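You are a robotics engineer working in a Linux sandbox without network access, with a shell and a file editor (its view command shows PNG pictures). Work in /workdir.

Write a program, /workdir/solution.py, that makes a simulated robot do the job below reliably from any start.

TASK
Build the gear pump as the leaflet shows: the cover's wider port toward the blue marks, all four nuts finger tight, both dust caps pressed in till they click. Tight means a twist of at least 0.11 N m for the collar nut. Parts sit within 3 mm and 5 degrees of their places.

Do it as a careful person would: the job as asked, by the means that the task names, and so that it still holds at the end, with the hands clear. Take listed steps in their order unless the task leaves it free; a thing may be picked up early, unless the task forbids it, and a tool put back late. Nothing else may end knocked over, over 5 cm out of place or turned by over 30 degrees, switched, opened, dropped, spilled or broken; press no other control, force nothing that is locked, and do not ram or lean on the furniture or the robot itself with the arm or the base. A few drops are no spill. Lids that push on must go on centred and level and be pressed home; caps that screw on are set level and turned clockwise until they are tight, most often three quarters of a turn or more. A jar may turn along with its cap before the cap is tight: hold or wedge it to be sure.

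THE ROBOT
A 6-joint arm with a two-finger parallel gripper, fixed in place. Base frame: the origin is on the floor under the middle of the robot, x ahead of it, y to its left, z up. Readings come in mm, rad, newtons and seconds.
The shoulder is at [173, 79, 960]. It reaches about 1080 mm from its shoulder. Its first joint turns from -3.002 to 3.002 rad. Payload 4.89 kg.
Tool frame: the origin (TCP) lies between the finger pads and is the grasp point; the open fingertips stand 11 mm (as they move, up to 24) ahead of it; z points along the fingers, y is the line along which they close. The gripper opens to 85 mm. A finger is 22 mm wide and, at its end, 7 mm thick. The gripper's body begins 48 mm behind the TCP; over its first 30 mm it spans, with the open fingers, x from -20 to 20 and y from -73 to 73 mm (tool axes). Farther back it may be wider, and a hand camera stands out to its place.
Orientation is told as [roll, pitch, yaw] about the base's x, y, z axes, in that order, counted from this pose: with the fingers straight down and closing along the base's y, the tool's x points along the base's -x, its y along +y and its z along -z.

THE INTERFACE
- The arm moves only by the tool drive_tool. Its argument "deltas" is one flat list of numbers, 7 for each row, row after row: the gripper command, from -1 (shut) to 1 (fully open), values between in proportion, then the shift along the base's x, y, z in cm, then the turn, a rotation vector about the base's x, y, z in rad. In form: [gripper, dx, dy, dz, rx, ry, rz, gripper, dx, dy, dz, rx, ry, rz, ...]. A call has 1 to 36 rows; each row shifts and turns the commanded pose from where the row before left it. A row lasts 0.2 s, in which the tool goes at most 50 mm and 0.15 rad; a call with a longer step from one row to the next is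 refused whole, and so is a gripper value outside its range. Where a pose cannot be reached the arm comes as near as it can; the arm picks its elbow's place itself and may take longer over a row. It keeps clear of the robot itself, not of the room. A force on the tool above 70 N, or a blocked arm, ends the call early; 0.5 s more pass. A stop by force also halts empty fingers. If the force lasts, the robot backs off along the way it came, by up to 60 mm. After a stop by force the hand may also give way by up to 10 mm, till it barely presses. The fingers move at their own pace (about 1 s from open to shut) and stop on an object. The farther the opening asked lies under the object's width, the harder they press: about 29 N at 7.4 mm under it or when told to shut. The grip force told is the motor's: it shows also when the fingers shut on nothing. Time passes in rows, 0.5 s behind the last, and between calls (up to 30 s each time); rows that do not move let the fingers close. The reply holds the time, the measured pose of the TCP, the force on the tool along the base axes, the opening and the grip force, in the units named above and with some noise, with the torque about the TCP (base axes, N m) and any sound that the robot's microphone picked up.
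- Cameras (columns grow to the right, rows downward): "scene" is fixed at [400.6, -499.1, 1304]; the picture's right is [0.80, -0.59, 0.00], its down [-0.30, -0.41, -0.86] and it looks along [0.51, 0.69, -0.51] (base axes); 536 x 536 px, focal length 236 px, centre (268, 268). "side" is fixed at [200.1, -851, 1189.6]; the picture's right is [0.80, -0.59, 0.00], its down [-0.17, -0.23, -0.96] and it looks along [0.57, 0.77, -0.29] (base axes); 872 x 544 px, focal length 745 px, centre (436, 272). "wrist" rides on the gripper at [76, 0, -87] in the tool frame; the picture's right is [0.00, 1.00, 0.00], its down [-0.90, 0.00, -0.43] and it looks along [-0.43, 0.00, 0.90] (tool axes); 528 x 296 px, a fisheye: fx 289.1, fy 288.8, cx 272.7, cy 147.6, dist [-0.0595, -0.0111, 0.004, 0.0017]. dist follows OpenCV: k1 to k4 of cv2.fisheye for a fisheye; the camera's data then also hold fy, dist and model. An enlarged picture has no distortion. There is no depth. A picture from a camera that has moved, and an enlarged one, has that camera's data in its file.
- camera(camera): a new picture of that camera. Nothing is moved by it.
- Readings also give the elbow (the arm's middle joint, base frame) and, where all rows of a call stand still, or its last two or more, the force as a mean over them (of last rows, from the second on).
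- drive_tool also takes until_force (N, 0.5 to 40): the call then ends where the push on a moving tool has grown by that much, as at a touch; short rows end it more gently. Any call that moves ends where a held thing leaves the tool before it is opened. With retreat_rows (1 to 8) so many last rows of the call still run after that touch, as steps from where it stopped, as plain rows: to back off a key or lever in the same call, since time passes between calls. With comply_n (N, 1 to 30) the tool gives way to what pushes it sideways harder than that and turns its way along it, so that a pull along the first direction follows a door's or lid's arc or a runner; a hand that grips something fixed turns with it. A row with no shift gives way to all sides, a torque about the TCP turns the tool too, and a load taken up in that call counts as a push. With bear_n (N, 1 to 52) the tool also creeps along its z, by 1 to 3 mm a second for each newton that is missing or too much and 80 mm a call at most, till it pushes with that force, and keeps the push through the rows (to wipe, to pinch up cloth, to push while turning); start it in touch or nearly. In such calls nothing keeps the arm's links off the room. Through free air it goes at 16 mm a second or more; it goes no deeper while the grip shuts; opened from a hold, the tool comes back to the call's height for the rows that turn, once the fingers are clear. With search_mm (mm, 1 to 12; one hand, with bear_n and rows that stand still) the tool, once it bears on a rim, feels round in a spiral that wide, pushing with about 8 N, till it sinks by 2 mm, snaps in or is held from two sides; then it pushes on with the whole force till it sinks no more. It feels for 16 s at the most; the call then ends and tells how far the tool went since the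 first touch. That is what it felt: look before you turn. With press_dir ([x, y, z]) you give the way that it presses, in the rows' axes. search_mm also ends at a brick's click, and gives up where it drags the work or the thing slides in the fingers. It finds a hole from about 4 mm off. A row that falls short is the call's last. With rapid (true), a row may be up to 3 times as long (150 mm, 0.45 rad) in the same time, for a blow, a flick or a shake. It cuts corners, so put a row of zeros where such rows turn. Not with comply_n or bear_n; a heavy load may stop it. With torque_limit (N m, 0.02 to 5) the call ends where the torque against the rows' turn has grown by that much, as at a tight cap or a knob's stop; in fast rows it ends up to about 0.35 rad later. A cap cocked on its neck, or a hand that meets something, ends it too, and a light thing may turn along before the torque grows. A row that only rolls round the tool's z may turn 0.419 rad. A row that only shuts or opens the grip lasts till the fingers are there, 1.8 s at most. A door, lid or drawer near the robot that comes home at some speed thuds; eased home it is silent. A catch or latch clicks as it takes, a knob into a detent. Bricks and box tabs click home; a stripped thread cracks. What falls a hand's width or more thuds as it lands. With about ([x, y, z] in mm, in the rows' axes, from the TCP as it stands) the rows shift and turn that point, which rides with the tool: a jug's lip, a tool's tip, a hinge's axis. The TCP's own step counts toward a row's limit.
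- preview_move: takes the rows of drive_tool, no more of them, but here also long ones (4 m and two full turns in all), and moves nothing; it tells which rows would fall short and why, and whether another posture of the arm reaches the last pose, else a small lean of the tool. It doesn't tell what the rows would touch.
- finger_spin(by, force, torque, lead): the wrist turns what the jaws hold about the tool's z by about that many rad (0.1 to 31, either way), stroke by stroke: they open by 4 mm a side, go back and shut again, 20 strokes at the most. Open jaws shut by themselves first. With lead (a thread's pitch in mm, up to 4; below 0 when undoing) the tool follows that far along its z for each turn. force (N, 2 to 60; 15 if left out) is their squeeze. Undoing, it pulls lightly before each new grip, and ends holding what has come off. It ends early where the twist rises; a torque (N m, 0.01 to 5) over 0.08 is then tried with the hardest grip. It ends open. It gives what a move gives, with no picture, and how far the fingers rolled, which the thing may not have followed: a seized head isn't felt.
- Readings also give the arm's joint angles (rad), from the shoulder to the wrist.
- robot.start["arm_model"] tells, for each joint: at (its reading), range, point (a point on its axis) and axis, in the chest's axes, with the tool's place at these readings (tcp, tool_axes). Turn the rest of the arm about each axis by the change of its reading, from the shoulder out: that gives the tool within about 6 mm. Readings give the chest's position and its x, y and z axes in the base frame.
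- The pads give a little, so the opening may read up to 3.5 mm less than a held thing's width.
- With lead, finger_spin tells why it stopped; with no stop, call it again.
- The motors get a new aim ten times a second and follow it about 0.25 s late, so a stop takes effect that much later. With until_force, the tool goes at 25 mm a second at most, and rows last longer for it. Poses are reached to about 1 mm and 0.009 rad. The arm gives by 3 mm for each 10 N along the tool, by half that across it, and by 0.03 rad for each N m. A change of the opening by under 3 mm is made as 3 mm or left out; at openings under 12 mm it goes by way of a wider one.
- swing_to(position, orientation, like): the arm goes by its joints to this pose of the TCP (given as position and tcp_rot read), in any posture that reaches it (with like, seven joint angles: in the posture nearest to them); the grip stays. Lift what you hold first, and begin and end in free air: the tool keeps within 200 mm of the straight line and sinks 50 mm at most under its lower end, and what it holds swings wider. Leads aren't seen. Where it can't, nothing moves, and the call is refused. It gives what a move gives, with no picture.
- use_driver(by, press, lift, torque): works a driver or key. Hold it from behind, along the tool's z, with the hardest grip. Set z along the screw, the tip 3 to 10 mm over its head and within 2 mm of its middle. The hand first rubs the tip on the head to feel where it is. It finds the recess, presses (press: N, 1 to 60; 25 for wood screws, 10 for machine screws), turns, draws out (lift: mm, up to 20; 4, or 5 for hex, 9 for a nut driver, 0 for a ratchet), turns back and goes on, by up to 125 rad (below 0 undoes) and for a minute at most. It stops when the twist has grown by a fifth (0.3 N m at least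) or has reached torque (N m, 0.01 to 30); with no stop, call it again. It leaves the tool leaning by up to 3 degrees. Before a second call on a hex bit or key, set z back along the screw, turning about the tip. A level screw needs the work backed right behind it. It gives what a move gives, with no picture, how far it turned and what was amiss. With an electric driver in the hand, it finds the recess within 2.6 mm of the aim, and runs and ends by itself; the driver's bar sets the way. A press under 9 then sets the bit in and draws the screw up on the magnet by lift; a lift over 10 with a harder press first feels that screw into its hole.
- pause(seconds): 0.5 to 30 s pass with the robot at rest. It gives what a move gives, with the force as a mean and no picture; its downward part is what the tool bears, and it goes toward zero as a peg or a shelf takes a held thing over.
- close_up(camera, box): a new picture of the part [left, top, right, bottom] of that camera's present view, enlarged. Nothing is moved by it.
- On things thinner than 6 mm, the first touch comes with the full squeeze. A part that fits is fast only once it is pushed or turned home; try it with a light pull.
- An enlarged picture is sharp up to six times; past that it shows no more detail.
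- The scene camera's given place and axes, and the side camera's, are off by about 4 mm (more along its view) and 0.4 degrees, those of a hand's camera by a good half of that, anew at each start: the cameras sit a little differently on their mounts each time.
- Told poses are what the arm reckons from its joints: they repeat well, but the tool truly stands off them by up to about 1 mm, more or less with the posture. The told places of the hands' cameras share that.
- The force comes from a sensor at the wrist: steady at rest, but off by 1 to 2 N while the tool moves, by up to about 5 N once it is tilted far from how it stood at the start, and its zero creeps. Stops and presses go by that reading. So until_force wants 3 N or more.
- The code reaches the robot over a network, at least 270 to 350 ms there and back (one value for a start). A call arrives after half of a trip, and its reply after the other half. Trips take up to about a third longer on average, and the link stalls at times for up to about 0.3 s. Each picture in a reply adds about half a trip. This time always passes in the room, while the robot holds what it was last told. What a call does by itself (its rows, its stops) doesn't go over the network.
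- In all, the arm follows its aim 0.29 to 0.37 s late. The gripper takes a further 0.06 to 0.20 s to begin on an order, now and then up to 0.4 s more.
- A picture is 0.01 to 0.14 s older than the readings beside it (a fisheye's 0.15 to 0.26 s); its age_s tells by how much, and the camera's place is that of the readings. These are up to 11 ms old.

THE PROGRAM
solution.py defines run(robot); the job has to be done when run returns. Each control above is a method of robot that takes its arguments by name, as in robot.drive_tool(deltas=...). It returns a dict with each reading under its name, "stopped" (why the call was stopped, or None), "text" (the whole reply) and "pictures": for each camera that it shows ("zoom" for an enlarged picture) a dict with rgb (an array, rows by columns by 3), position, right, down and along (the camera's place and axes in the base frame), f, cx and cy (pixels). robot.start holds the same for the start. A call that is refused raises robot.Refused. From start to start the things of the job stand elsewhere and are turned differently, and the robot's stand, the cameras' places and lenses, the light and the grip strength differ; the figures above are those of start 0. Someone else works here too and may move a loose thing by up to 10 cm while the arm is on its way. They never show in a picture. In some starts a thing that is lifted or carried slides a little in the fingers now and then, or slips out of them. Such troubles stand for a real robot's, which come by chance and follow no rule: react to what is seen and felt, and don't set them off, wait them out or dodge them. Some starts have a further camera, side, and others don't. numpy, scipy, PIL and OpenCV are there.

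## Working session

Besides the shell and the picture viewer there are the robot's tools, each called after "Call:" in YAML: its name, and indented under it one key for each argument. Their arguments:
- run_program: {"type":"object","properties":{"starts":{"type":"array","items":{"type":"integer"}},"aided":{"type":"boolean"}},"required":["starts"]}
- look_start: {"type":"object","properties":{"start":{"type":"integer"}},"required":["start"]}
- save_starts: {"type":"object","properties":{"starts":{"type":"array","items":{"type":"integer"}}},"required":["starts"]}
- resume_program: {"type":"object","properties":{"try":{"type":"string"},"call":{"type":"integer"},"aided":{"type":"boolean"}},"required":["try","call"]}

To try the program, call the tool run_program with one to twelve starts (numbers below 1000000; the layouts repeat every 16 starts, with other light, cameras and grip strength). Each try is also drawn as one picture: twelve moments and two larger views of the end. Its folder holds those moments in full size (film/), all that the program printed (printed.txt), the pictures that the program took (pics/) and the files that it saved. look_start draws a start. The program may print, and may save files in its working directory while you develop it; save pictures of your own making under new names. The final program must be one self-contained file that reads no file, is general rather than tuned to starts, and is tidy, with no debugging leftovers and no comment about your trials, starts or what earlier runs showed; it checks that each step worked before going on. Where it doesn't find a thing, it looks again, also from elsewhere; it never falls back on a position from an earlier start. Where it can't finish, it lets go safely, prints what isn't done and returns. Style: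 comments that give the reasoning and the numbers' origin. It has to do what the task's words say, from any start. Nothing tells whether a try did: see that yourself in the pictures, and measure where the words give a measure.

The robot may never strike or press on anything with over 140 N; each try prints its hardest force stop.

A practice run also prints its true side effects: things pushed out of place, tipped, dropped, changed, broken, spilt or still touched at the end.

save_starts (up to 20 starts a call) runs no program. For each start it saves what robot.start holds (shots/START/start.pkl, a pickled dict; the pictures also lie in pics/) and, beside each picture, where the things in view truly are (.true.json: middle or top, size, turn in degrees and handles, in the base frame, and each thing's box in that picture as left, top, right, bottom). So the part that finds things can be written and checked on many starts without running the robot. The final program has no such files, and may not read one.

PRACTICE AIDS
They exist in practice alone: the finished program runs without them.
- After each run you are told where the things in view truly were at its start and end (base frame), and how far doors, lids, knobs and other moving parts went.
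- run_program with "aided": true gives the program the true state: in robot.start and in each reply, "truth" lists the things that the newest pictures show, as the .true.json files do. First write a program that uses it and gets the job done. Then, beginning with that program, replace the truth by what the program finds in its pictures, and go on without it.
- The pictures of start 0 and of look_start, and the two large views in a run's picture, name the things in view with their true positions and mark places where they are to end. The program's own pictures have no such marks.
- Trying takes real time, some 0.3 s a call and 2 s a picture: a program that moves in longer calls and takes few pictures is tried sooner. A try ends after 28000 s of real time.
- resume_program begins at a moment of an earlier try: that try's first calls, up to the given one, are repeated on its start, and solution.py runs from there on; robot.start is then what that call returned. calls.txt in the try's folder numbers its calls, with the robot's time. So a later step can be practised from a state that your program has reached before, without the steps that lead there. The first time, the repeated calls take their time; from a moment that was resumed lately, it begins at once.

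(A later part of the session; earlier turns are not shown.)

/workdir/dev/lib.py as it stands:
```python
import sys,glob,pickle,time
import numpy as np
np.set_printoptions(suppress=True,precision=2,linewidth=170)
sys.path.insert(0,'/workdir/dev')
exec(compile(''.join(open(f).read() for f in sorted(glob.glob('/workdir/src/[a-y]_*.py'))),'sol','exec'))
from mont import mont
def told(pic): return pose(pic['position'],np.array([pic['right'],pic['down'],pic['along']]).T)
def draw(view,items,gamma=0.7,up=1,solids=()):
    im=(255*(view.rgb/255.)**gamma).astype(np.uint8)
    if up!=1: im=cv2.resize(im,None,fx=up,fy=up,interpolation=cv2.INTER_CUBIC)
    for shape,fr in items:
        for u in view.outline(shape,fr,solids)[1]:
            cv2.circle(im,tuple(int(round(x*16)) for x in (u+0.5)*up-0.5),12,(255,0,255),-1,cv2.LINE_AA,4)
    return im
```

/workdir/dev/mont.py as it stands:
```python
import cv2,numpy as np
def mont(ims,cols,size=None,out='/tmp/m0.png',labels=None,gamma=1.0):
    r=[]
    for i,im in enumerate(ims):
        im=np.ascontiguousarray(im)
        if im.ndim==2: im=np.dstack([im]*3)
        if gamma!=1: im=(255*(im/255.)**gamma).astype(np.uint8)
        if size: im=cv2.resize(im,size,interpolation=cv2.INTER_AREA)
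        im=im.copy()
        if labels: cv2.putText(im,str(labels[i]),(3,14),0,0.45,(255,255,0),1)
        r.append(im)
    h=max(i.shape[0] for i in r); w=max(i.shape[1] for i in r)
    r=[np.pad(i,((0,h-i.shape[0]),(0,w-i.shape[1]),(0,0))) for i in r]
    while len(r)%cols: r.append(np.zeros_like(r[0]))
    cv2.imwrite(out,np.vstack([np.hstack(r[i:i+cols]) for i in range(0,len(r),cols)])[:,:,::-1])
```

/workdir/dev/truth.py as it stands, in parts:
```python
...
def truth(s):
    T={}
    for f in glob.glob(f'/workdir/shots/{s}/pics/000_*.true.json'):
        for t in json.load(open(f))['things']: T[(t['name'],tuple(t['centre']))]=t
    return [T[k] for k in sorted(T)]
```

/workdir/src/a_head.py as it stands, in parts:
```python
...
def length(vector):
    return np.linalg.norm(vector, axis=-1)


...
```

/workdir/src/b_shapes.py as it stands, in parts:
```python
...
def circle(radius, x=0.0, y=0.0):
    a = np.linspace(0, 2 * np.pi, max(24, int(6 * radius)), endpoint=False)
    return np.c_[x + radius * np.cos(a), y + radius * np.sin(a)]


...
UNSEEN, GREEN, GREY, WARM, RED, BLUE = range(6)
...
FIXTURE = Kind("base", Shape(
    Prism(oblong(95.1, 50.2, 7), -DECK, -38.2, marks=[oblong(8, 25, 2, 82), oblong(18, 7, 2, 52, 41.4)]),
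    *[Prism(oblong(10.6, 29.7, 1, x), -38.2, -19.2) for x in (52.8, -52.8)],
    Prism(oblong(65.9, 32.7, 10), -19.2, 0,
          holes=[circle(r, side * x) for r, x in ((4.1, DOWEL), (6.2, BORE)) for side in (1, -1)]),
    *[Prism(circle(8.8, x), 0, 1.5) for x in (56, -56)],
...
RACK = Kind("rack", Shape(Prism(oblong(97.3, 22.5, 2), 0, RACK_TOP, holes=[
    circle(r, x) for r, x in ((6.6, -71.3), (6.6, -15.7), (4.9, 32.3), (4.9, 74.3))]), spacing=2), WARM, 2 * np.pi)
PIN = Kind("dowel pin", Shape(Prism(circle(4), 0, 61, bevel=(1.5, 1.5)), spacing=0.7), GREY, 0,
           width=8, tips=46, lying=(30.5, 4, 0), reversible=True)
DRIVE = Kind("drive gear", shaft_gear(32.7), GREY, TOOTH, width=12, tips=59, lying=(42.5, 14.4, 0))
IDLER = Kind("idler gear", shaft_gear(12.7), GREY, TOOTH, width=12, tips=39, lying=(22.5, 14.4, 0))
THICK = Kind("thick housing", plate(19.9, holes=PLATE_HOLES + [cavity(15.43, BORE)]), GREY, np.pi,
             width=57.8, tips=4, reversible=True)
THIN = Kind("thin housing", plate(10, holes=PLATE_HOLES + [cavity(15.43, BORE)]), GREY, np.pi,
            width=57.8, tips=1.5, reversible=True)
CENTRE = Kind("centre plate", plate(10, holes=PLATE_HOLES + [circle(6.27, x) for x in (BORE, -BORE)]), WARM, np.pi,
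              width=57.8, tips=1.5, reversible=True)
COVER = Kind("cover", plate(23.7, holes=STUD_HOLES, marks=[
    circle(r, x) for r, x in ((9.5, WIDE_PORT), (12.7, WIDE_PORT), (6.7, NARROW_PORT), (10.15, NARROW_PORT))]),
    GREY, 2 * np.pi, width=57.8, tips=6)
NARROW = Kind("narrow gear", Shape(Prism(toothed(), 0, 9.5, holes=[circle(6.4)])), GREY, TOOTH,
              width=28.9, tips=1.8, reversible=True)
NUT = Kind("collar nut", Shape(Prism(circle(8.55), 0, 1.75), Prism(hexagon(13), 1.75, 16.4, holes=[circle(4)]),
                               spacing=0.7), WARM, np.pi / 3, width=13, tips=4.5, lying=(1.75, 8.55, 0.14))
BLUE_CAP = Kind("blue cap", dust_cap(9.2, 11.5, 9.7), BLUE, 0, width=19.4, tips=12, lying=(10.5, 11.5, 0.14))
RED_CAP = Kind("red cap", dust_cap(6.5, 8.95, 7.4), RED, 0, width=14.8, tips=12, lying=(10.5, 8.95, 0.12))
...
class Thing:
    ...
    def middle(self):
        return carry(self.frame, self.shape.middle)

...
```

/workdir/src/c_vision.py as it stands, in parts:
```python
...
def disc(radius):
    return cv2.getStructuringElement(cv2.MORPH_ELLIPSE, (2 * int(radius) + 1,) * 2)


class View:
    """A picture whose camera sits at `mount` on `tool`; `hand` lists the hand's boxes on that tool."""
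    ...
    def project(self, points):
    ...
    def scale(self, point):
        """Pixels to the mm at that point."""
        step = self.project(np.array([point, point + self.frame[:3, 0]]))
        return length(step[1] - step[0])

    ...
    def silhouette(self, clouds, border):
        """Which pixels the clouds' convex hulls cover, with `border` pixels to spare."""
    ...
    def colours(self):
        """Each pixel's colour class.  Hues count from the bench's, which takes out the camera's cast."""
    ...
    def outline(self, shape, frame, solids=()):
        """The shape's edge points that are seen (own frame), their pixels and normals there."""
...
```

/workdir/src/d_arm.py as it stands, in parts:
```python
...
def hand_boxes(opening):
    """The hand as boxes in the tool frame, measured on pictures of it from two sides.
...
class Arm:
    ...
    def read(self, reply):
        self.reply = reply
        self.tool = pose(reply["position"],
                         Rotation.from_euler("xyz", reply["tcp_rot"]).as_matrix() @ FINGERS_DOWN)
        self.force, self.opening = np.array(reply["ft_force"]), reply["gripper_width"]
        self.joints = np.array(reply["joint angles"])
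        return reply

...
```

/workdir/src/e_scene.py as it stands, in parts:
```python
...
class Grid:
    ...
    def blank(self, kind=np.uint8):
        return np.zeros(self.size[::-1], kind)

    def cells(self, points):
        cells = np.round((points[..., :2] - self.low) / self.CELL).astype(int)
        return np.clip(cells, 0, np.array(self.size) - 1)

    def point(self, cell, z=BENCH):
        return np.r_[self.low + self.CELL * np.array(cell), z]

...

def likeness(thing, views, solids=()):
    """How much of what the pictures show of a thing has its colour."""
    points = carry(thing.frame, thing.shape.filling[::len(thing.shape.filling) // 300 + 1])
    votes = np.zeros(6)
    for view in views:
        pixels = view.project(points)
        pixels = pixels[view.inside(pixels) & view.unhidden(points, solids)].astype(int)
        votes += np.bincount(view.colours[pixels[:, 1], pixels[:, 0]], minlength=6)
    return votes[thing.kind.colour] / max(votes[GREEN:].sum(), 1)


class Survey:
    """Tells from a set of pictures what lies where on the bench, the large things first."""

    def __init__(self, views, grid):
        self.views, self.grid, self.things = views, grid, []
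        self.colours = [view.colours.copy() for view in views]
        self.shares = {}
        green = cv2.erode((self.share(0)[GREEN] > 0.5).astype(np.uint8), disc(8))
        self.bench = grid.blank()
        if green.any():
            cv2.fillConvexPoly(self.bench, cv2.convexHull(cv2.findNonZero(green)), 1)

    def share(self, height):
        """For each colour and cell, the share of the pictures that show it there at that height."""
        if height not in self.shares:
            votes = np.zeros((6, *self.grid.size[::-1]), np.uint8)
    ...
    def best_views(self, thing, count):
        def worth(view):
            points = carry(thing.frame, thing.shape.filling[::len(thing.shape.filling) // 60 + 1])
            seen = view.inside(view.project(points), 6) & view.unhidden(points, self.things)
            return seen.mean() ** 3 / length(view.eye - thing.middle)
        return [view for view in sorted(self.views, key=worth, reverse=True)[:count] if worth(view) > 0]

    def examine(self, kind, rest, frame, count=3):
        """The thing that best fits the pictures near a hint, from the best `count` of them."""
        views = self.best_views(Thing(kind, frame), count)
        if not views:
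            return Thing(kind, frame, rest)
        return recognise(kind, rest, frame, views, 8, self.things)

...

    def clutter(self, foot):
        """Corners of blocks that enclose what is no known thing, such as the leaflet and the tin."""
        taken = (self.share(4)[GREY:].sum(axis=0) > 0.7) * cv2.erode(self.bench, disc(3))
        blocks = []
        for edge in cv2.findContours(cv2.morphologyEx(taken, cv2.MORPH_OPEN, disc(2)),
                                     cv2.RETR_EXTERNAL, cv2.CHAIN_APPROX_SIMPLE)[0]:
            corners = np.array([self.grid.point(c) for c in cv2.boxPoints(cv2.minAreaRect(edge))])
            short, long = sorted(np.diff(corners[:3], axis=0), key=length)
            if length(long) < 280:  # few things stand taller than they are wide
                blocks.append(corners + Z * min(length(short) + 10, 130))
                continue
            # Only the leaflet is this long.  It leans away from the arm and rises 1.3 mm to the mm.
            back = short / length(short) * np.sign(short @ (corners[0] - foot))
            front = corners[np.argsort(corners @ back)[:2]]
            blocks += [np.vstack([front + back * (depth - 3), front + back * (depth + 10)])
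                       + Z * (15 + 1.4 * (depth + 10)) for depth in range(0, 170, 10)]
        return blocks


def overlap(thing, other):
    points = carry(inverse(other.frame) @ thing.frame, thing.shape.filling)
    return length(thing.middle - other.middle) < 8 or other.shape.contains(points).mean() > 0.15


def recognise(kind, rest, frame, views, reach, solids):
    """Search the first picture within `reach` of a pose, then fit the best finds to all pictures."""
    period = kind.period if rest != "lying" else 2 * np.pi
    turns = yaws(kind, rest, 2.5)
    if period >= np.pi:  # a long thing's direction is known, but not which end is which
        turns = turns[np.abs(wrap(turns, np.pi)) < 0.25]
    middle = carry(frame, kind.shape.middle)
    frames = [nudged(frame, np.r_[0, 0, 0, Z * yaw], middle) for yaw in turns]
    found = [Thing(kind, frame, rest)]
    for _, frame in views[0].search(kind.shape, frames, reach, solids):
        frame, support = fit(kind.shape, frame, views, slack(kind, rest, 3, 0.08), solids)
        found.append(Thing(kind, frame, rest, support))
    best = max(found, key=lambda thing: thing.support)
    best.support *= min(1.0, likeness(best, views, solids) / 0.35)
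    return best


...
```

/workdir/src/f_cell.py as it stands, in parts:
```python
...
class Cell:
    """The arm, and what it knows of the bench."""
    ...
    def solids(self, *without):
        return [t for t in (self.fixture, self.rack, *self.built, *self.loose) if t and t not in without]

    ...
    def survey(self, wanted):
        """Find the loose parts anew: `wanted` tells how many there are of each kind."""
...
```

Call:
run_program:
  starts: [1,2,3,5]
  aided: true

```text
start 1: the program ran to its end; ended at 87 s after 44 calls; force stops 0; side effects: none; picture: runs/012_start1/film.png
truly, at the start (base frame, mm): dowel pin middle [827.0, -279.0, 775.0], turned -90.0 degrees; dowel pin middle [827.0, -321.0, 775.0], turned -90.0 degrees; drive gear middle [694.0, -270.0, 779.0], turned -158.0 degrees; idler gear middle [827.0, -231.0, 795.0], turned -90.0 degrees; thick gear housing middle [568.0, 76.0, 750.0], turned 4.0 degrees; centre plate middle [618.0, 272.0, 745.0], turned 60.0 degrees; narrow gear middle [544.0, 159.0, 745.0], turned -61.0 degrees; narrow gear middle [710.0, -406.0, 745.0], turned 46.0 degrees; thin gear housing middle [554.0, -124.0, 745.0], turned -113.0 degrees; pump cover middle [839.0, 307.0, 752.0], turned 133.0 degrees; collar nut middle [540.0, -342.0, 748.0], turned -165.0 degrees; collar nut middle [769.0, 127.0, 748.0], turned 159.0 degrees; collar nut middle [650.0, -365.0, 748.0], turned 85.0 degrees; collar nut middle [605.0, -290.0, 748.0], turned 121.0 degrees; inlet dust cap middle [539.0, -211.0, 751.0], turned -172.0 degrees; outlet dust cap middle [796.0, -91.0, 749.0], turned -68.0 degrees
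truly, at the end (base frame, mm): dowel pin middle [827.0, -279.0, 775.0], turned -90.0 degrees; dowel pin middle [827.0, -321.0, 775.0], turned -90.0 degrees; drive gear middle [694.0, -270.0, 779.0], turned -158.0 degrees; idler gear middle [827.0, -231.0, 795.0], turned -90.0 degrees; thick gear housing middle [568.0, 76.0, 750.0], turned 4.0 degrees; centre plate middle [618.0, 272.0, 745.0], turned 60.0 degrees; narrow gear middle [544.0, 159.0, 745.0], turned -61.0 degrees; narrow gear middle [710.0, -406.0, 745.0], turned 46.0 degrees; thin gear housing middle [554.0, -124.0, 745.0], turned -113.0 degrees; pump cover middle [839.0, 307.0, 752.0], turned 133.0 degrees; collar nut middle [540.0, -342.0, 748.0], turned -165.0 degrees; collar nut middle [769.0, 127.0, 748.0], turned 159.0 degrees; collar nut middle [650.0, -365.0, 748.0], turned 85.0 degrees; collar nut middle [605.0, -290.0, 748.0], turned 121.0 degrees; inlet dust cap middle [539.0, -211.0, 751.0], turned -172.0 degrees; outlet dust cap middle [796.0, -91.0, 749.0], turned -68.0 degrees
rack drive gear 0.0
rack idler gear 0.7198939394627818
rack dowel pin 0.36324967181430756
rack dowel pin 0.4018236963442443
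cpu 33 missing [] min support [np.float64(0.36), np.float64(0.4), 0.55, 0.57, 0.6]

start 2: the program ran to its end; ended at 70 s after 34 calls; force stops 0; side effects: none; picture: runs/012_start2/film.png
truly, at the start (base frame, mm): dowel pin middle [834.0, -439.0, 775.0], turned -91.0 degrees; dowel pin middle [834.0, -481.0, 775.0], turned -91.0 degrees; drive gear middle [989.0, -201.0, 779.0], turned 163.0 degrees; idler gear middle [835.0, -391.0, 795.0], turned -91.0 degrees; thick gear housing middle [938.0, 241.0, 750.0], turned 122.0 degrees; centre plate middle [740.0, 174.0, 745.0], turned 1.0 degrees; narrow gear middle [689.0, -405.0, 745.0], turned 109.0 degrees; narrow gear middle [952.0, -90.0, 745.0], turned 63.0 degrees; thin gear housing middle [753.0, 29.0, 745.0], turned 178.0 degrees; pump cover middle [982.0, 42.0, 752.0], turned 47.0 degrees; collar nut middle [699.0, -519.0, 748.0], turned 134.0 degrees; collar nut middle [682.0, -86.0, 748.0], turned 131.0 degrees; collar nut middle [873.0, -213.0, 748.0], turned 169.0 degrees; collar nut middle [1050.0, -375.0, 748.0], turned 156.0 degrees; inlet dust cap middle [815.0, -106.0, 751.0], turned 65.0 degrees; outlet dust cap middle [1057.0, -225.0, 749.0], turned -57.0 degrees
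truly, at the end (base frame, mm): dowel pin middle [834.0, -439.0, 775.0], turned -91.0 degrees; dowel pin middle [834.0, -481.0, 775.0], turned -91.0 degrees; drive gear middle [989.0, -201.0, 779.0], turned 163.0 degrees; idler gear middle [835.0, -391.0, 795.0], turned -91.0 degrees; thick gear housing middle [938.0, 241.0, 750.0], turned 122.0 degrees; centre plate middle [740.0, 174.0, 745.0], turned 1.0 degrees; narrow gear middle [689.0, -405.0, 745.0], turned 109.0 degrees; narrow gear middle [952.0, -90.0, 745.0], turned 63.0 degrees; thin gear housing middle [753.0, 29.0, 745.0], turned 178.0 degrees; pump cover middle [982.0, 42.0, 752.0], turned 47.0 degrees; collar nut middle [699.0, -519.0, 748.0], turned 134.0 degrees; collar nut middle [682.0, -86.0, 748.0], turned 131.0 degrees; collar nut middle [873.0, -213.0, 748.0], turned 169.0 degrees; collar nut middle [1050.0, -375.0, 748.0], turned 156.0 degrees; inlet dust cap middle [815.0, -106.0, 751.0], turned 65.0 degrees; outlet dust cap middle [1057.0, -225.0, 749.0], turned -57.0 degrees
rack drive gear 0.0011607542025164727
rack idler gear 0.5606941905093258
rack dowel pin 0.21361009387196073
rack dowel pin 0.265781145865582
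cpu 33 missing [] min support [0.5, 0.51, 0.52, 0.53, 0.54]

start 3: the program ran to its end; ended at 48 s after 30 calls; force stops 0; side effects: none; picture: runs/012_start3/film.png
truly, at the start (base frame, mm): dowel pin middle [761.0, 117.0, 775.0], turned -20.0 degrees; dowel pin middle [800.0, 102.0, 775.0], turned -20.0 degrees; drive gear middle [357.0, 432.0, 779.0], turned -136.0 degrees; idler gear middle [716.0, 133.0, 795.0], turned -20.0 degrees; thick gear housing middle [448.0, 521.0, 750.0], turned -76.0 degrees; centre plate middle [179.0, 650.0, 745.0], turned -170.0 degrees; narrow gear middle [606.0, 272.0, 745.0], turned 5.0 degrees; narrow gear middle [394.0, 214.0, 745.0], turned -57.0 degrees; thin gear housing middle [456.0, 285.0, 745.0], turned 101.0 degrees; pump cover middle [433.0, 741.0, 752.0], turned -83.0 degrees; collar nut middle [326.0, 369.0, 748.0], turned -173.0 degrees; collar nut middle [628.0, 100.0, 748.0], turned -68.0 degrees; collar nut middle [872.0, 221.0, 748.0], turned 51.0 degrees; collar nut middle [530.0, 180.0, 748.0], turned -22.0 degrees; inlet dust cap middle [667.0, 43.0, 751.0], turned -131.0 degrees; outlet dust cap middle [754.0, 254.0, 749.0], turned -110.0 degrees
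truly, at the end (base frame, mm): dowel pin middle [761.0, 117.0, 775.0], turned -20.0 degrees; dowel pin middle [800.0, 102.0, 775.0], turned -20.0 degrees; drive gear middle [357.0, 432.0, 779.0], turned -136.0 degrees; idler gear middle [716.0, 133.0, 795.0], turned -20.0 degrees; thick gear housing middle [448.0, 521.0, 750.0], turned -76.0 degrees; centre plate middle [179.0, 650.0, 745.0], turned -170.0 degrees; narrow gear middle [606.0, 272.0, 745.0], turned 5.0 degrees; narrow gear middle [394.0, 214.0, 745.0], turned -57.0 degrees; thin gear housing middle [456.0, 285.0, 745.0], turned 101.0 degrees; pump cover middle [433.0, 741.0, 752.0], turned -83.0 degrees; collar nut middle [326.0, 369.0, 748.0], turned -173.0 degrees; collar nut middle [628.0, 100.0, 748.0], turned -68.0 degrees; collar nut middle [872.0, 221.0, 748.0], turned 51.0 degrees; collar nut middle [530.0, 180.0, 748.0], turned -22.0 degrees; inlet dust cap middle [667.0, 43.0, 751.0], turned -131.0 degrees; outlet dust cap middle [754.0, 254.0, 749.0], turned -110.0 degrees
TROUBLE the fixture is not to be seen
cpu 9 missing ['dowel pin', 'drive gear', 'idler gear', 'thick housing', 'thin housing', 'centre plate', 'cover', 'narrow gear', 'collar nut', 'blue cap', 'red cap'] min support []

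start 5: the program ran to its end; ended at 87 s after 44 calls; force stops 0; side effects: none; picture: runs/012_start5/film.png
truly, at the start (base frame, mm): dowel pin middle [706.0, -364.0, 775.0], turned -106.0 degrees; dowel pin middle [694.0, -404.0, 775.0], turned -106.0 degrees; drive gear middle [736.0, -185.0, 754.0], turned -80.0 degrees; idler gear middle [720.0, -318.0, 795.0], turned -106.0 degrees; thick gear housing middle [583.0, -78.0, 750.0], turned 93.0 degrees; centre plate middle [660.0, 122.0, 745.0], turned -13.0 degrees; narrow gear middle [612.0, -229.0, 745.0], turned -90.0 degrees; narrow gear middle [757.0, -198.0, 745.0], turned 178.0 degrees; thin gear housing middle [812.0, 122.0, 745.0], turned 153.0 degrees; pump cover middle [728.0, 313.0, 752.0], turned 1.0 degrees; collar nut middle [707.0, -203.0, 748.0], turned 103.0 degrees; collar nut middle [658.0, -132.0, 748.0], turned -156.0 degrees; collar nut middle [799.0, -427.0, 748.0], turned -132.0 degrees; collar nut middle [664.0, -461.0, 748.0], turned -48.0 degrees; inlet dust cap middle [744.0, -490.0, 751.0], turned 90.0 degrees; outlet dust cap middle [649.0, -176.0, 749.0], turned -76.0 degrees
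truly, at the end (base frame, mm): dowel pin middle [706.0, -364.0, 775.0], turned -106.0 degrees; dowel pin middle [694.0, -404.0, 775.0], turned -106.0 degrees; drive gear middle [736.0, -185.0, 754.0], turned -80.0 degrees; idler gear middle [720.0, -318.0, 795.0], turned -106.0 degrees; thick gear housing middle [583.0, -78.0, 750.0], turned 93.0 degrees; centre plate middle [660.0, 122.0, 745.0], turned -13.0 degrees; narrow gear middle [612.0, -229.0, 745.0], turned -90.0 degrees; narrow gear middle [757.0, -198.0, 745.0], turned 178.0 degrees; thin gear housing middle [812.0, 122.0, 745.0], turned 153.0 degrees; pump cover middle [728.0, 313.0, 752.0], turned 1.0 degrees; collar nut middle [707.0, -203.0, 748.0], turned 103.0 degrees; collar nut middle [658.0, -132.0, 748.0], turned -156.0 degrees; collar nut middle [799.0, -427.0, 748.0], turned -132.0 degrees; collar nut middle [664.0, -461.0, 748.0], turned -48.0 degrees; inlet dust cap middle [744.0, -490.0, 751.0], turned 90.0 degrees; outlet dust cap middle [649.0, -176.0, 749.0], turned -76.0 degrees
rack drive gear 0.004529961522263314
rack idler gear 0.490962016912102
rack dowel pin 0.3956987094241997
rack dowel pin 0.34496761105958723
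cpu 35 missing ['drive gear', 'narrow gear', 'red cap'] min support [np.float64(0.34), np.float64(0.4), 0.49, 0.55, 0.57]
```

```bash
cd /workdir && cat >> dev/lib.py <<'E'
import collections
ALL=collections.Counter({PIN:2,DRIVE:1,IDLER:1,THICK:1,THIN:1,CENTRE:1,COVER:1,NARROW:2,NUT:4,BLUE_CAP:1,RED_CAP:1})
NAMES={'dowel pin':PIN,'drive gear':DRIVE,'idler gear':IDLER,'thick gear housing':THICK,'thin gear housing':THIN,'centre plate':CENTRE,'pump cover':COVER,'narrow gear':NARROW,'collar nut':NUT,'inlet dust cap':BLUE_CAP,'outlet dust cap':RED_CAP}
KINDS={k.name:k for k in [*ALL,RACK,FIXTURE]}
def load(run):
    o=pickle.load(open(glob.glob(f'/workdir/runs/{run}*/out.pkl')[0],'rb')); return o
def view(o,i,mount=None):
    e=o['views'][i]; p=dict(e['pic']); p['rgb']=cv2.imdecode(p['rgb'],1)
    v=View(p,e['tool'],o['mount'] if mount is None else mount,hand_boxes(e['w'])[:-3]); v.index=i; return v
def survey_views(o):
    r=[]
    for i,e in enumerate(o['views']):
        if e['tool'][2,3]<1110: break
        r.append(view(o,i))
    return r
def crop(v,items,at,r=40,size=260,solids=()):
    h=r*v.scale(at); c=v.project(at); k=size/(2*h)
    A=np.array([[k,0,size/2-k*c[0]],[0,k,size/2-k*c[1]]])
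    im=cv2.warpAffine((255*(v.rgb/255.)**0.7).astype(np.uint8),A,(size,size),flags=cv2.INTER_CUBIC)
    for shape,fr in items:
        for u in v.outline(shape,fr,solids)[1]:
            cv2.circle(im,tuple(int(round(x*16)) for x in A@np.r_[u,1]),10,(255,0,255),-1,cv2.LINE_AA,4)
    return im
def all_truth(s):
    from truth import truth
    T={}
    for k in (s%16,s%16+16,s):
        for t in truth(k): T[(t['name'],tuple(t['centre']))]=t
    return list(T.values())
class FakeRobot:
    def __init__(s,o): s.start=o['start']
def fake_cell(o):
    c=Cell(FakeRobot(o)); c.arm.mount=o['mount']
    c.fixture=Thing(FIXTURE,o['fixture']) if o['fixture'] is not None else None
    return c
E
cat > dev/t14.py <<'E'
from lib import *
import lib
ims=[];lab=[]
verbose='-v' in sys.argv
for run in [a for a in sys.argv[1:] if a[0]!='-']:
    o=load(run); s=int(run.split('start')[1]); vs=survey_views(o); c=fake_cell(o)
    c.overview=lambda: vs
    cand=[]; ex=Survey.examine
    def ex2(self,*a,**k):
        t=ex(self,*a,**k); t.views=self.best_views(t,3); cand.append(t); return t
    Survey.examine=ex2; t0=time.time()
    try: c.survey(ALL)
    except Exception as e: print('EXC',repr(e))
    Survey.examine=ex
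    T=all_truth(s)
    def err(t): return min([length(np.array(x['centre'])-t.middle) for x in T if NAMES[x['name']] is t.kind],default=0)
    have=collections.Counter(t.kind for t in c.loose if err(t)<5)
    print(run,'t %.0f'%(time.time()-t0),'missing',[k.name for k in ALL-have],'false',[(t.kind.name,t.rest,t.middle.round(),round(t.support,2)) for t in c.loose if err(t)>=5],'maxerr %.1f'%max([err(t) for t in c.loose if err(t)<5],default=0))
    print('   true:',' '.join('%s%s %.2f'%(t.kind.name[:5],t.rest[0],t.support) for t in c.loose))
    print('   rejected:',' '.join('%s%s%s %.2f'%(t.kind.name[:5],t.rest[0],'*' if err(t)<5 else '',t.support) for t in cand if t not in c.loose and (t.support>0.3 or err(t)<5)))
    for t in cand:
        if t.views and ((t in c.loose and (err(t)>=5 or t.support<0.5)) or (t not in c.loose and t.kind in ALL-have and (t.support>0.25 or err(t)<15)) or (t.kind is FIXTURE)):
            ims.append(crop(t.views[0],[(t.shape,t.frame)],t.middle,max(t.shape.radius*1.2,25),200)); lab.append('%d %s %s %.2f'%(s,t.kind.name[:6],t.rest[:3],t.support))
if ims: mont(ims[:40],8,labels=lab)
E
python3 dev/t14.py 012_start1 012_start2 012_start3 012_start5 | grep -v ^rack
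```

```text
012_start1 t 20 missing [] false [] maxerr 1.2
   true: idlers 0.72 dowels 0.36 dowels 0.40 thin s 0.83 centrs 0.82 covers 0.75 thicks 0.74 drives 0.57 collas 0.84 collas 0.82 blue s 0.80 collas 0.74 collas 0.72 red cl 0.60 narros 0.60 narros 0.55
   rejected: racks* 0.83 racks* 0.10 racks* 0.12 racks* 0.26 thicks 0.35 thicks 0.38 thin s 0.32 covers 0.36 drivel 0.34 collas* 0.84 collal* 0.42 collal* 0.39 collal* 0.44 collal* 0.38 collal* 0.44 collal* 0.37 collal* 0.37 blue s* 0.80 red cs* 0.30 red cs* 0.30 red cs 0.31 red cl* 0.59
012_start2 t 22 missing ['dowel pin'] false [('dowel pin', 'standing', array([1196., -253.,  770.]), 0.52), ('dowel pin', 'lying', array([1107., -226.,  744.]), 0.5)] maxerr 1.1
   true: idlers 0.56 thin s 0.73 thicks 0.72 covers 0.69 centrs 0.64 drives 0.60 collas 0.69 collas 0.67 collas 0.66 blue s 0.59 red cl 0.55 collas 0.54 narros 0.53 narros 0.51 dowels 0.52 dowell 0.50
   rejected: racks* 0.74 racks* 0.11 racks* 0.16 racks* 0.41 dowels* 0.21 dowels* 0.27 thicks 0.35 thicks 0.30 thin s 0.36 covers 0.31 collas* 0.54 collal* 0.41 collal* 0.37 collal* 0.35 collal* 0.31 collal* 0.43 collal* 0.36 collal* 0.37 blue s* 0.33 blue l* 0.21 red cs* 0.22 red cs 0.31 red cl 0.37 red cl* 0.33 dowels 0.46 dowell 0.36 dowell 0.37
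EXC Trouble('the fixture is not to be seen')
012_start3 t 6 missing ['dowel pin', 'drive gear', 'idler gear', 'thick housing', 'thin housing', 'centre plate', 'cover', 'narrow gear', 'collar nut', 'blue cap', 'red cap'] false [] maxerr 0.0
   true: 
   rejected: bases* 0.14 bases* 0.17 bases* 0.30 bases* 0.12
012_start5 t 21 missing ['drive gear', 'narrow gear', 'red cap'] false [] maxerr 1.4
   true: idlers 0.49 dowels 0.40 dowels 0.34 centrs 0.76 covers 0.68 thin s 0.67 thicks 0.63 blue s 0.74 collas 0.65 collas 0.64 collas 0.61 collas 0.57 narros 0.55
   rejected: racks* 0.46 racks* 0.34 racks* 0.09 racks* 0.13 thicks 0.36 thicks 0.32 thin s 0.35 centrs 0.33 covers 0.35 covers 0.33 drivel* 0.43 narros* 0.36 collas 0.31 collal* 0.35 collal* 0.42 collal* 0.39 collal* 0.36 collal* 0.33 collal* 0.27 collal* 0.42 red cs* 0.27 red cs* 0.27 red cl* 0.40 red cl* 0.41
```

View /tmp/m0.png

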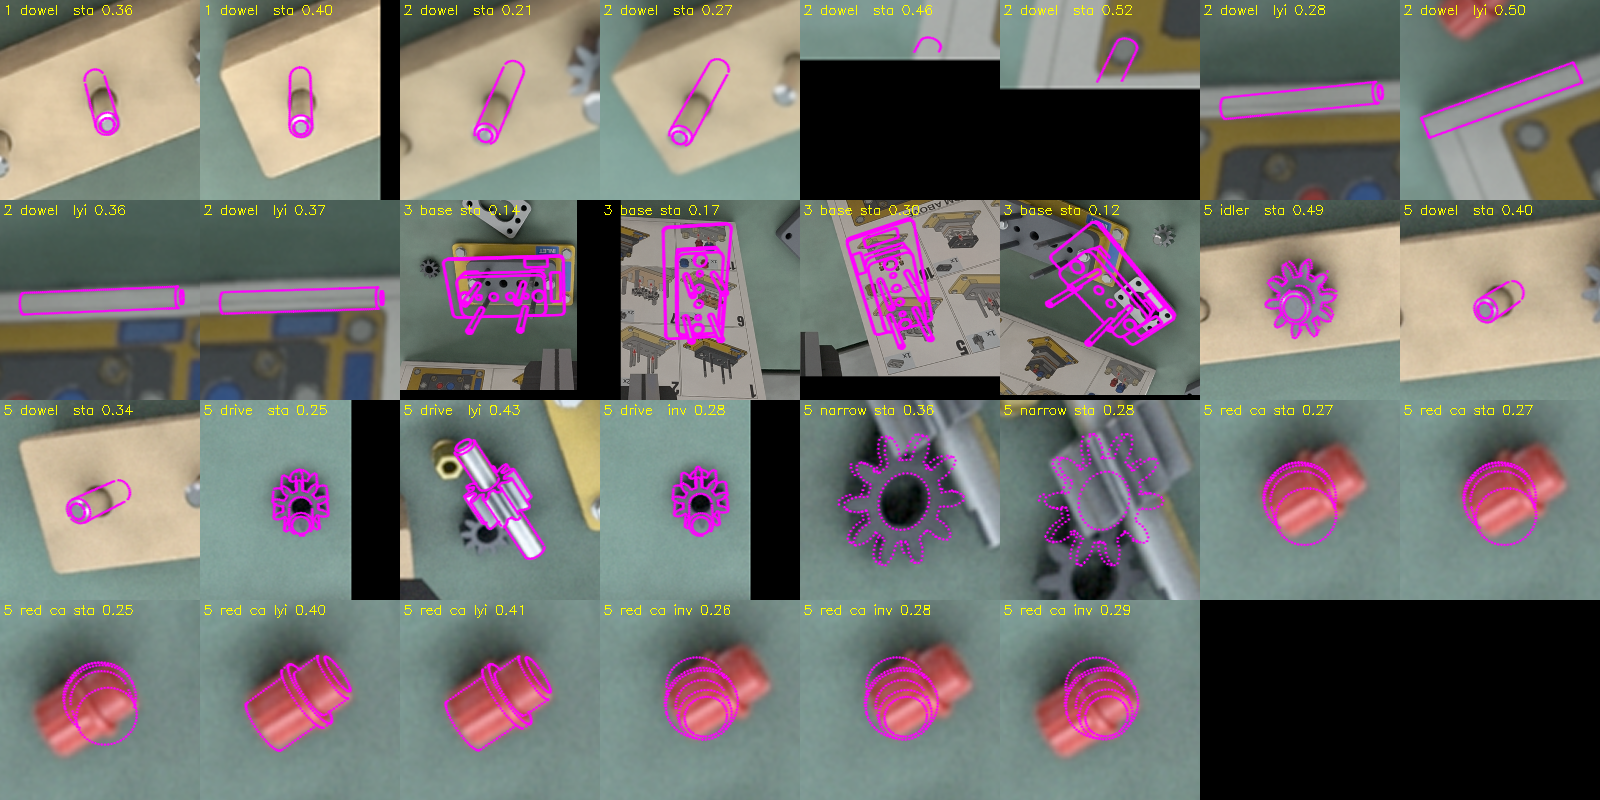

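```bash
cd /workdir && python3 - <<'E'
s=open('src/e_scene.py').read()
i=s.index("def likeness("); j=s.index("class Survey")
s=s[:i]+'''def likeness(thing, views, solids):
    """How well a thing's silhouette fills a patch of its own colour with green all round it."""
    inner, outer = np.zeros(6), np.zeros(6)
    for view in views:
        scale = view.scale(thing.middle)
        near = [other for other in solids if length(other.middle - thing.middle) < 200]
        unknown = ~view.silhouette([block for other in near for block in other.blocks], 2 + scale)
        ring = view.silhouette(thing.blocks, 3 + 4 * scale) & ~view.silhouette(thing.blocks, 2 + scale)
        inner += np.bincount(view.colours[view.silhouette(thing.blocks, 0) & unknown], minlength=6)
        outer += np.bincount(view.colours[ring & unknown], minlength=6)
    if inner[GREEN:].sum() < 30:  # it stands in or before a known thing, where only its edges can tell
        return 0.8
    inner, outer = inner / inner[GREEN:].sum(), outer / max(outer[GREEN:].sum(), 1)
    return max(0, 1 - inner[GREEN] - outer[GREY:].sum()) * min(1, inner[thing.kind.colour] / 0.35)


'''+s[j:]
s=s.replace('''    best = max(found, key=lambda thing: thing.support)
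    best.support *= min(1.0, likeness(best, views, solids) / 0.35)
    return best''','''    best = max(found, key=lambda thing: thing.support)
    best.parts = (best.support, likeness(best, views, solids))
    best.support = np.sqrt(best.support * likeness(best, views, solids))
    return best''')
s=s.replace("return recognise(kind, rest, frame, views, 8, self.things)","return recognise(kind, rest, frame, views, 5 + kind.shape.radius / 4, self.things)")
s=s.replace('''            cv2.fillConvexPoly(self.bench, cv2.convexHull(cv2.findNonZero(green)), 1)
''','''            cv2.fillConvexPoly(self.bench, cv2.convexHull(cv2.findNonZero(green)), 1)
        # No part is 130 mm wide: where so much is not green, there is the leaflet or the floor.
        self.elsewhere = cv2.morphologyEx((self.share(0)[GREEN] < 0.3).astype(np.uint8), cv2.MORPH_OPEN, disc(32))
        self.bench &= 1 - cv2.dilate(self.elsewhere, disc(1))
''')
i=s.index("    def clutter(self, foot):"); j=s.index("def overlap")
s=s[:i]+'''    def clutter(self, foot):
        """Corners of blocks that enclose what is no known thing, such as the leaflet and the tin."""
        def patches(mask):
            for edge in cv2.findContours(mask, cv2.RETR_EXTERNAL, cv2.CHAIN_APPROX_SIMPLE)[0]:
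                corners = np.array([self.grid.point(c) for c in cv2.boxPoints(cv2.minAreaRect(edge))])
                yield corners, *sorted(np.diff(corners[:3], axis=0), key=length)

        taken = (self.share(4)[GREY:].sum(axis=0) > 0.7) * cv2.erode(self.top, disc(3))
        taken = cv2.morphologyEx(taken, cv2.MORPH_OPEN, disc(2))
        # Few things stand taller than they are wide.
        blocks = [corners + Z * (length(short) + 8) for corners, short, _ in patches(taken * (1 - self.elsewhere))]
        for corners, short, long in patches(cv2.morphologyEx(taken * self.elsewhere, cv2.MORPH_OPEN, disc(10))):
            if length(long) < 280:
                blocks.append(corners + Z * 140)
                continue
            # Only the leaflet is this long.  It leans away from the arm and rises 1.3 mm to the mm.
            back = short / length(short) * np.sign(short @ (corners[0] - foot))
            front = corners[np.argsort(corners @ back)[:2]]
            blocks += [np.vstack([front + back * (depth - 3), front + back * (depth + 10)])
                       + Z * (15 + 1.4 * (depth + 10)) for depth in range(0, 170, 10)]
        return blocks


'''+s[j:]
s=s.replace("self.bench = grid.blank()","self.top = grid.blank()").replace("cv2.fillConvexPoly(self.bench,","cv2.fillConvexPoly(self.top,")
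s=s.replace("        self.bench &= 1 - cv2.dilate(self.elsewhere, disc(1))\n","        self.bench = self.top & (1 - cv2.dilate(self.elsewhere, disc(1)))\n")
s=s.replace('''        self.elsewhere = cv2.morphologyEx((self.share(0)[GREEN] < 0.3).astype(np.uint8), cv2.MORPH_OPEN, disc(32))
''','''        self.elsewhere = cv2.morphologyEx((self.share(0)[GREEN] < 0.3).astype(np.uint8), cv2.MORPH_OPEN, disc(32))
        for _ in range(2):  # back into the corners that the opening has rounded
            self.elsewhere = cv2.dilate(self.elsewhere, disc(7)) & (self.share(0)[GREEN] < 0.3)
''')
open('src/e_scene.py','w').write(s)
s=open('dev/t14.py').read()
s=s.replace("'%s%s %.2f'%(t.kind.name[:5],t.rest[0],t.support)","'%s%s %.2f/%.2f'%(t.kind.name[:4],t.rest[0],*t.parts)")
s=s.replace("'%s%s%s %.2f'%(t.kind.name[:5],t.rest[0],'*' if err(t)<5 else '',t.support) for t in cand if t not in c.loose and (t.support>0.3 or err(t)<5)","'%s%s%s %.2f/%.2f'%(t.kind.name[:4],t.rest[0],'*' if err(t)<5 else '',*t.parts) for t in cand if t not in c.loose and t.support>0.4 and not any(t.kind is u.kind and overlap(t,u) for u in c.loose)")
s=s.replace("    T=all_truth(s)\n","""    T=all_truth(s)
    m=np.dstack([c.bench*60]*3).astype(np.uint8) if c.bench is not None else np.zeros((1175,675,3),np.uint8)
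    for b in sorted(c.clutter,key=lambda b:b[:,2].max()): cv2.fillConvexPoly(m,cv2.convexHull(c.grid.cells(b).astype(np.int32)),(255,min(255,int(b[:,2].max()-740)),0))
    for t in c.solids():
        for b in t.blocks: cv2.polylines(m,[cv2.convexHull(c.grid.cells(b).astype(np.int32))],True,(0,255,255))
    maps.append(m[1050:200:-1,100:])
""").replace("ims=[];lab=[]","ims=[];lab=[];maps=[]")+"mont(maps,4,size=(400,590),out='/tmp/m1.png')\n"
open('dev/t14.py','w').write(s)
E
python3 dev/t14.py 012_start1 012_start2 012_start3 012_start5 | grep -v ^rack
```

```text
012_start1 t 21 missing [] false [] maxerr 1.2
   true: idles 0.72/0.78 dowes 0.58/0.83 dowes 0.59/0.80 cents 0.82/1.00 coves 0.75/0.97 thins 0.83/0.73 thics 0.74/0.71 drivs 0.57/0.53 colls 0.84/0.99 colls 0.82/0.99 blues 0.80/1.00 colls 0.74/0.99 colls 0.72/0.99 red l 0.59/0.94 narrs 0.60/0.56 narrs 0.55/0.59
   rejected: racks* 0.83/1.00 thics 0.35/0.68 thics 0.38/0.99 thins 0.25/0.76 thins 0.32/0.59 coves 0.28/0.64 coves 0.36/0.69
012_start2 t 19 missing [] false [] maxerr 1.4
   true: idles 0.56/0.83 dowes 0.56/0.80 dowes 0.52/0.80 coves 0.69/0.97 cents 0.64/0.99 thics 0.72/0.87 thins 0.73/0.73 drivs 0.60/0.51 colls 0.69/1.00 colls 0.67/0.99 colls 0.66/0.99 blues 0.59/1.00 red l 0.56/1.00 colls 0.54/0.98 narrs 0.53/0.67 narrs 0.51/0.58
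   rejected: racks* 0.74/0.98 racks* 0.48/0.69 thics 0.35/0.48 thics 0.30/0.98 thins 0.36/0.63 coves 0.31/0.85
EXC AttributeError("'FakeRobot' object has no attribute 'drive_tool'")
012_start3 t 8 missing ['dowel pin', 'drive gear', 'idler gear', 'thick housing', 'thin housing', 'centre plate', 'cover', 'narrow gear', 'collar nut', 'blue cap', 'red cap'] false [] maxerr 0.0
   true: 
   rejected: bases* 0.82/0.99
012_start5 t 20 missing [] false [] maxerr 1.4
   true: idles 0.49/0.78 dowes 0.53/0.80 dowes 0.51/0.80 cents 0.76/1.00 coves 0.68/0.98 thins 0.67/0.75 thics 0.63/0.75 drivl 0.43/0.69 blues 0.74/1.00 colls 0.66/1.00 colls 0.64/0.98 colls 0.65/0.97 colls 0.61/0.98 red l 0.41/0.95 narrs 0.55/0.66 narrs 0.40/0.68
   rejected: racks* 0.46/0.94 racks* 0.40/0.70 thics 0.26/0.64 thics 0.36/0.99 thins 0.27/0.81 thins 0.35/0.65 cents 0.26/0.64 coves 0.35/0.73
```

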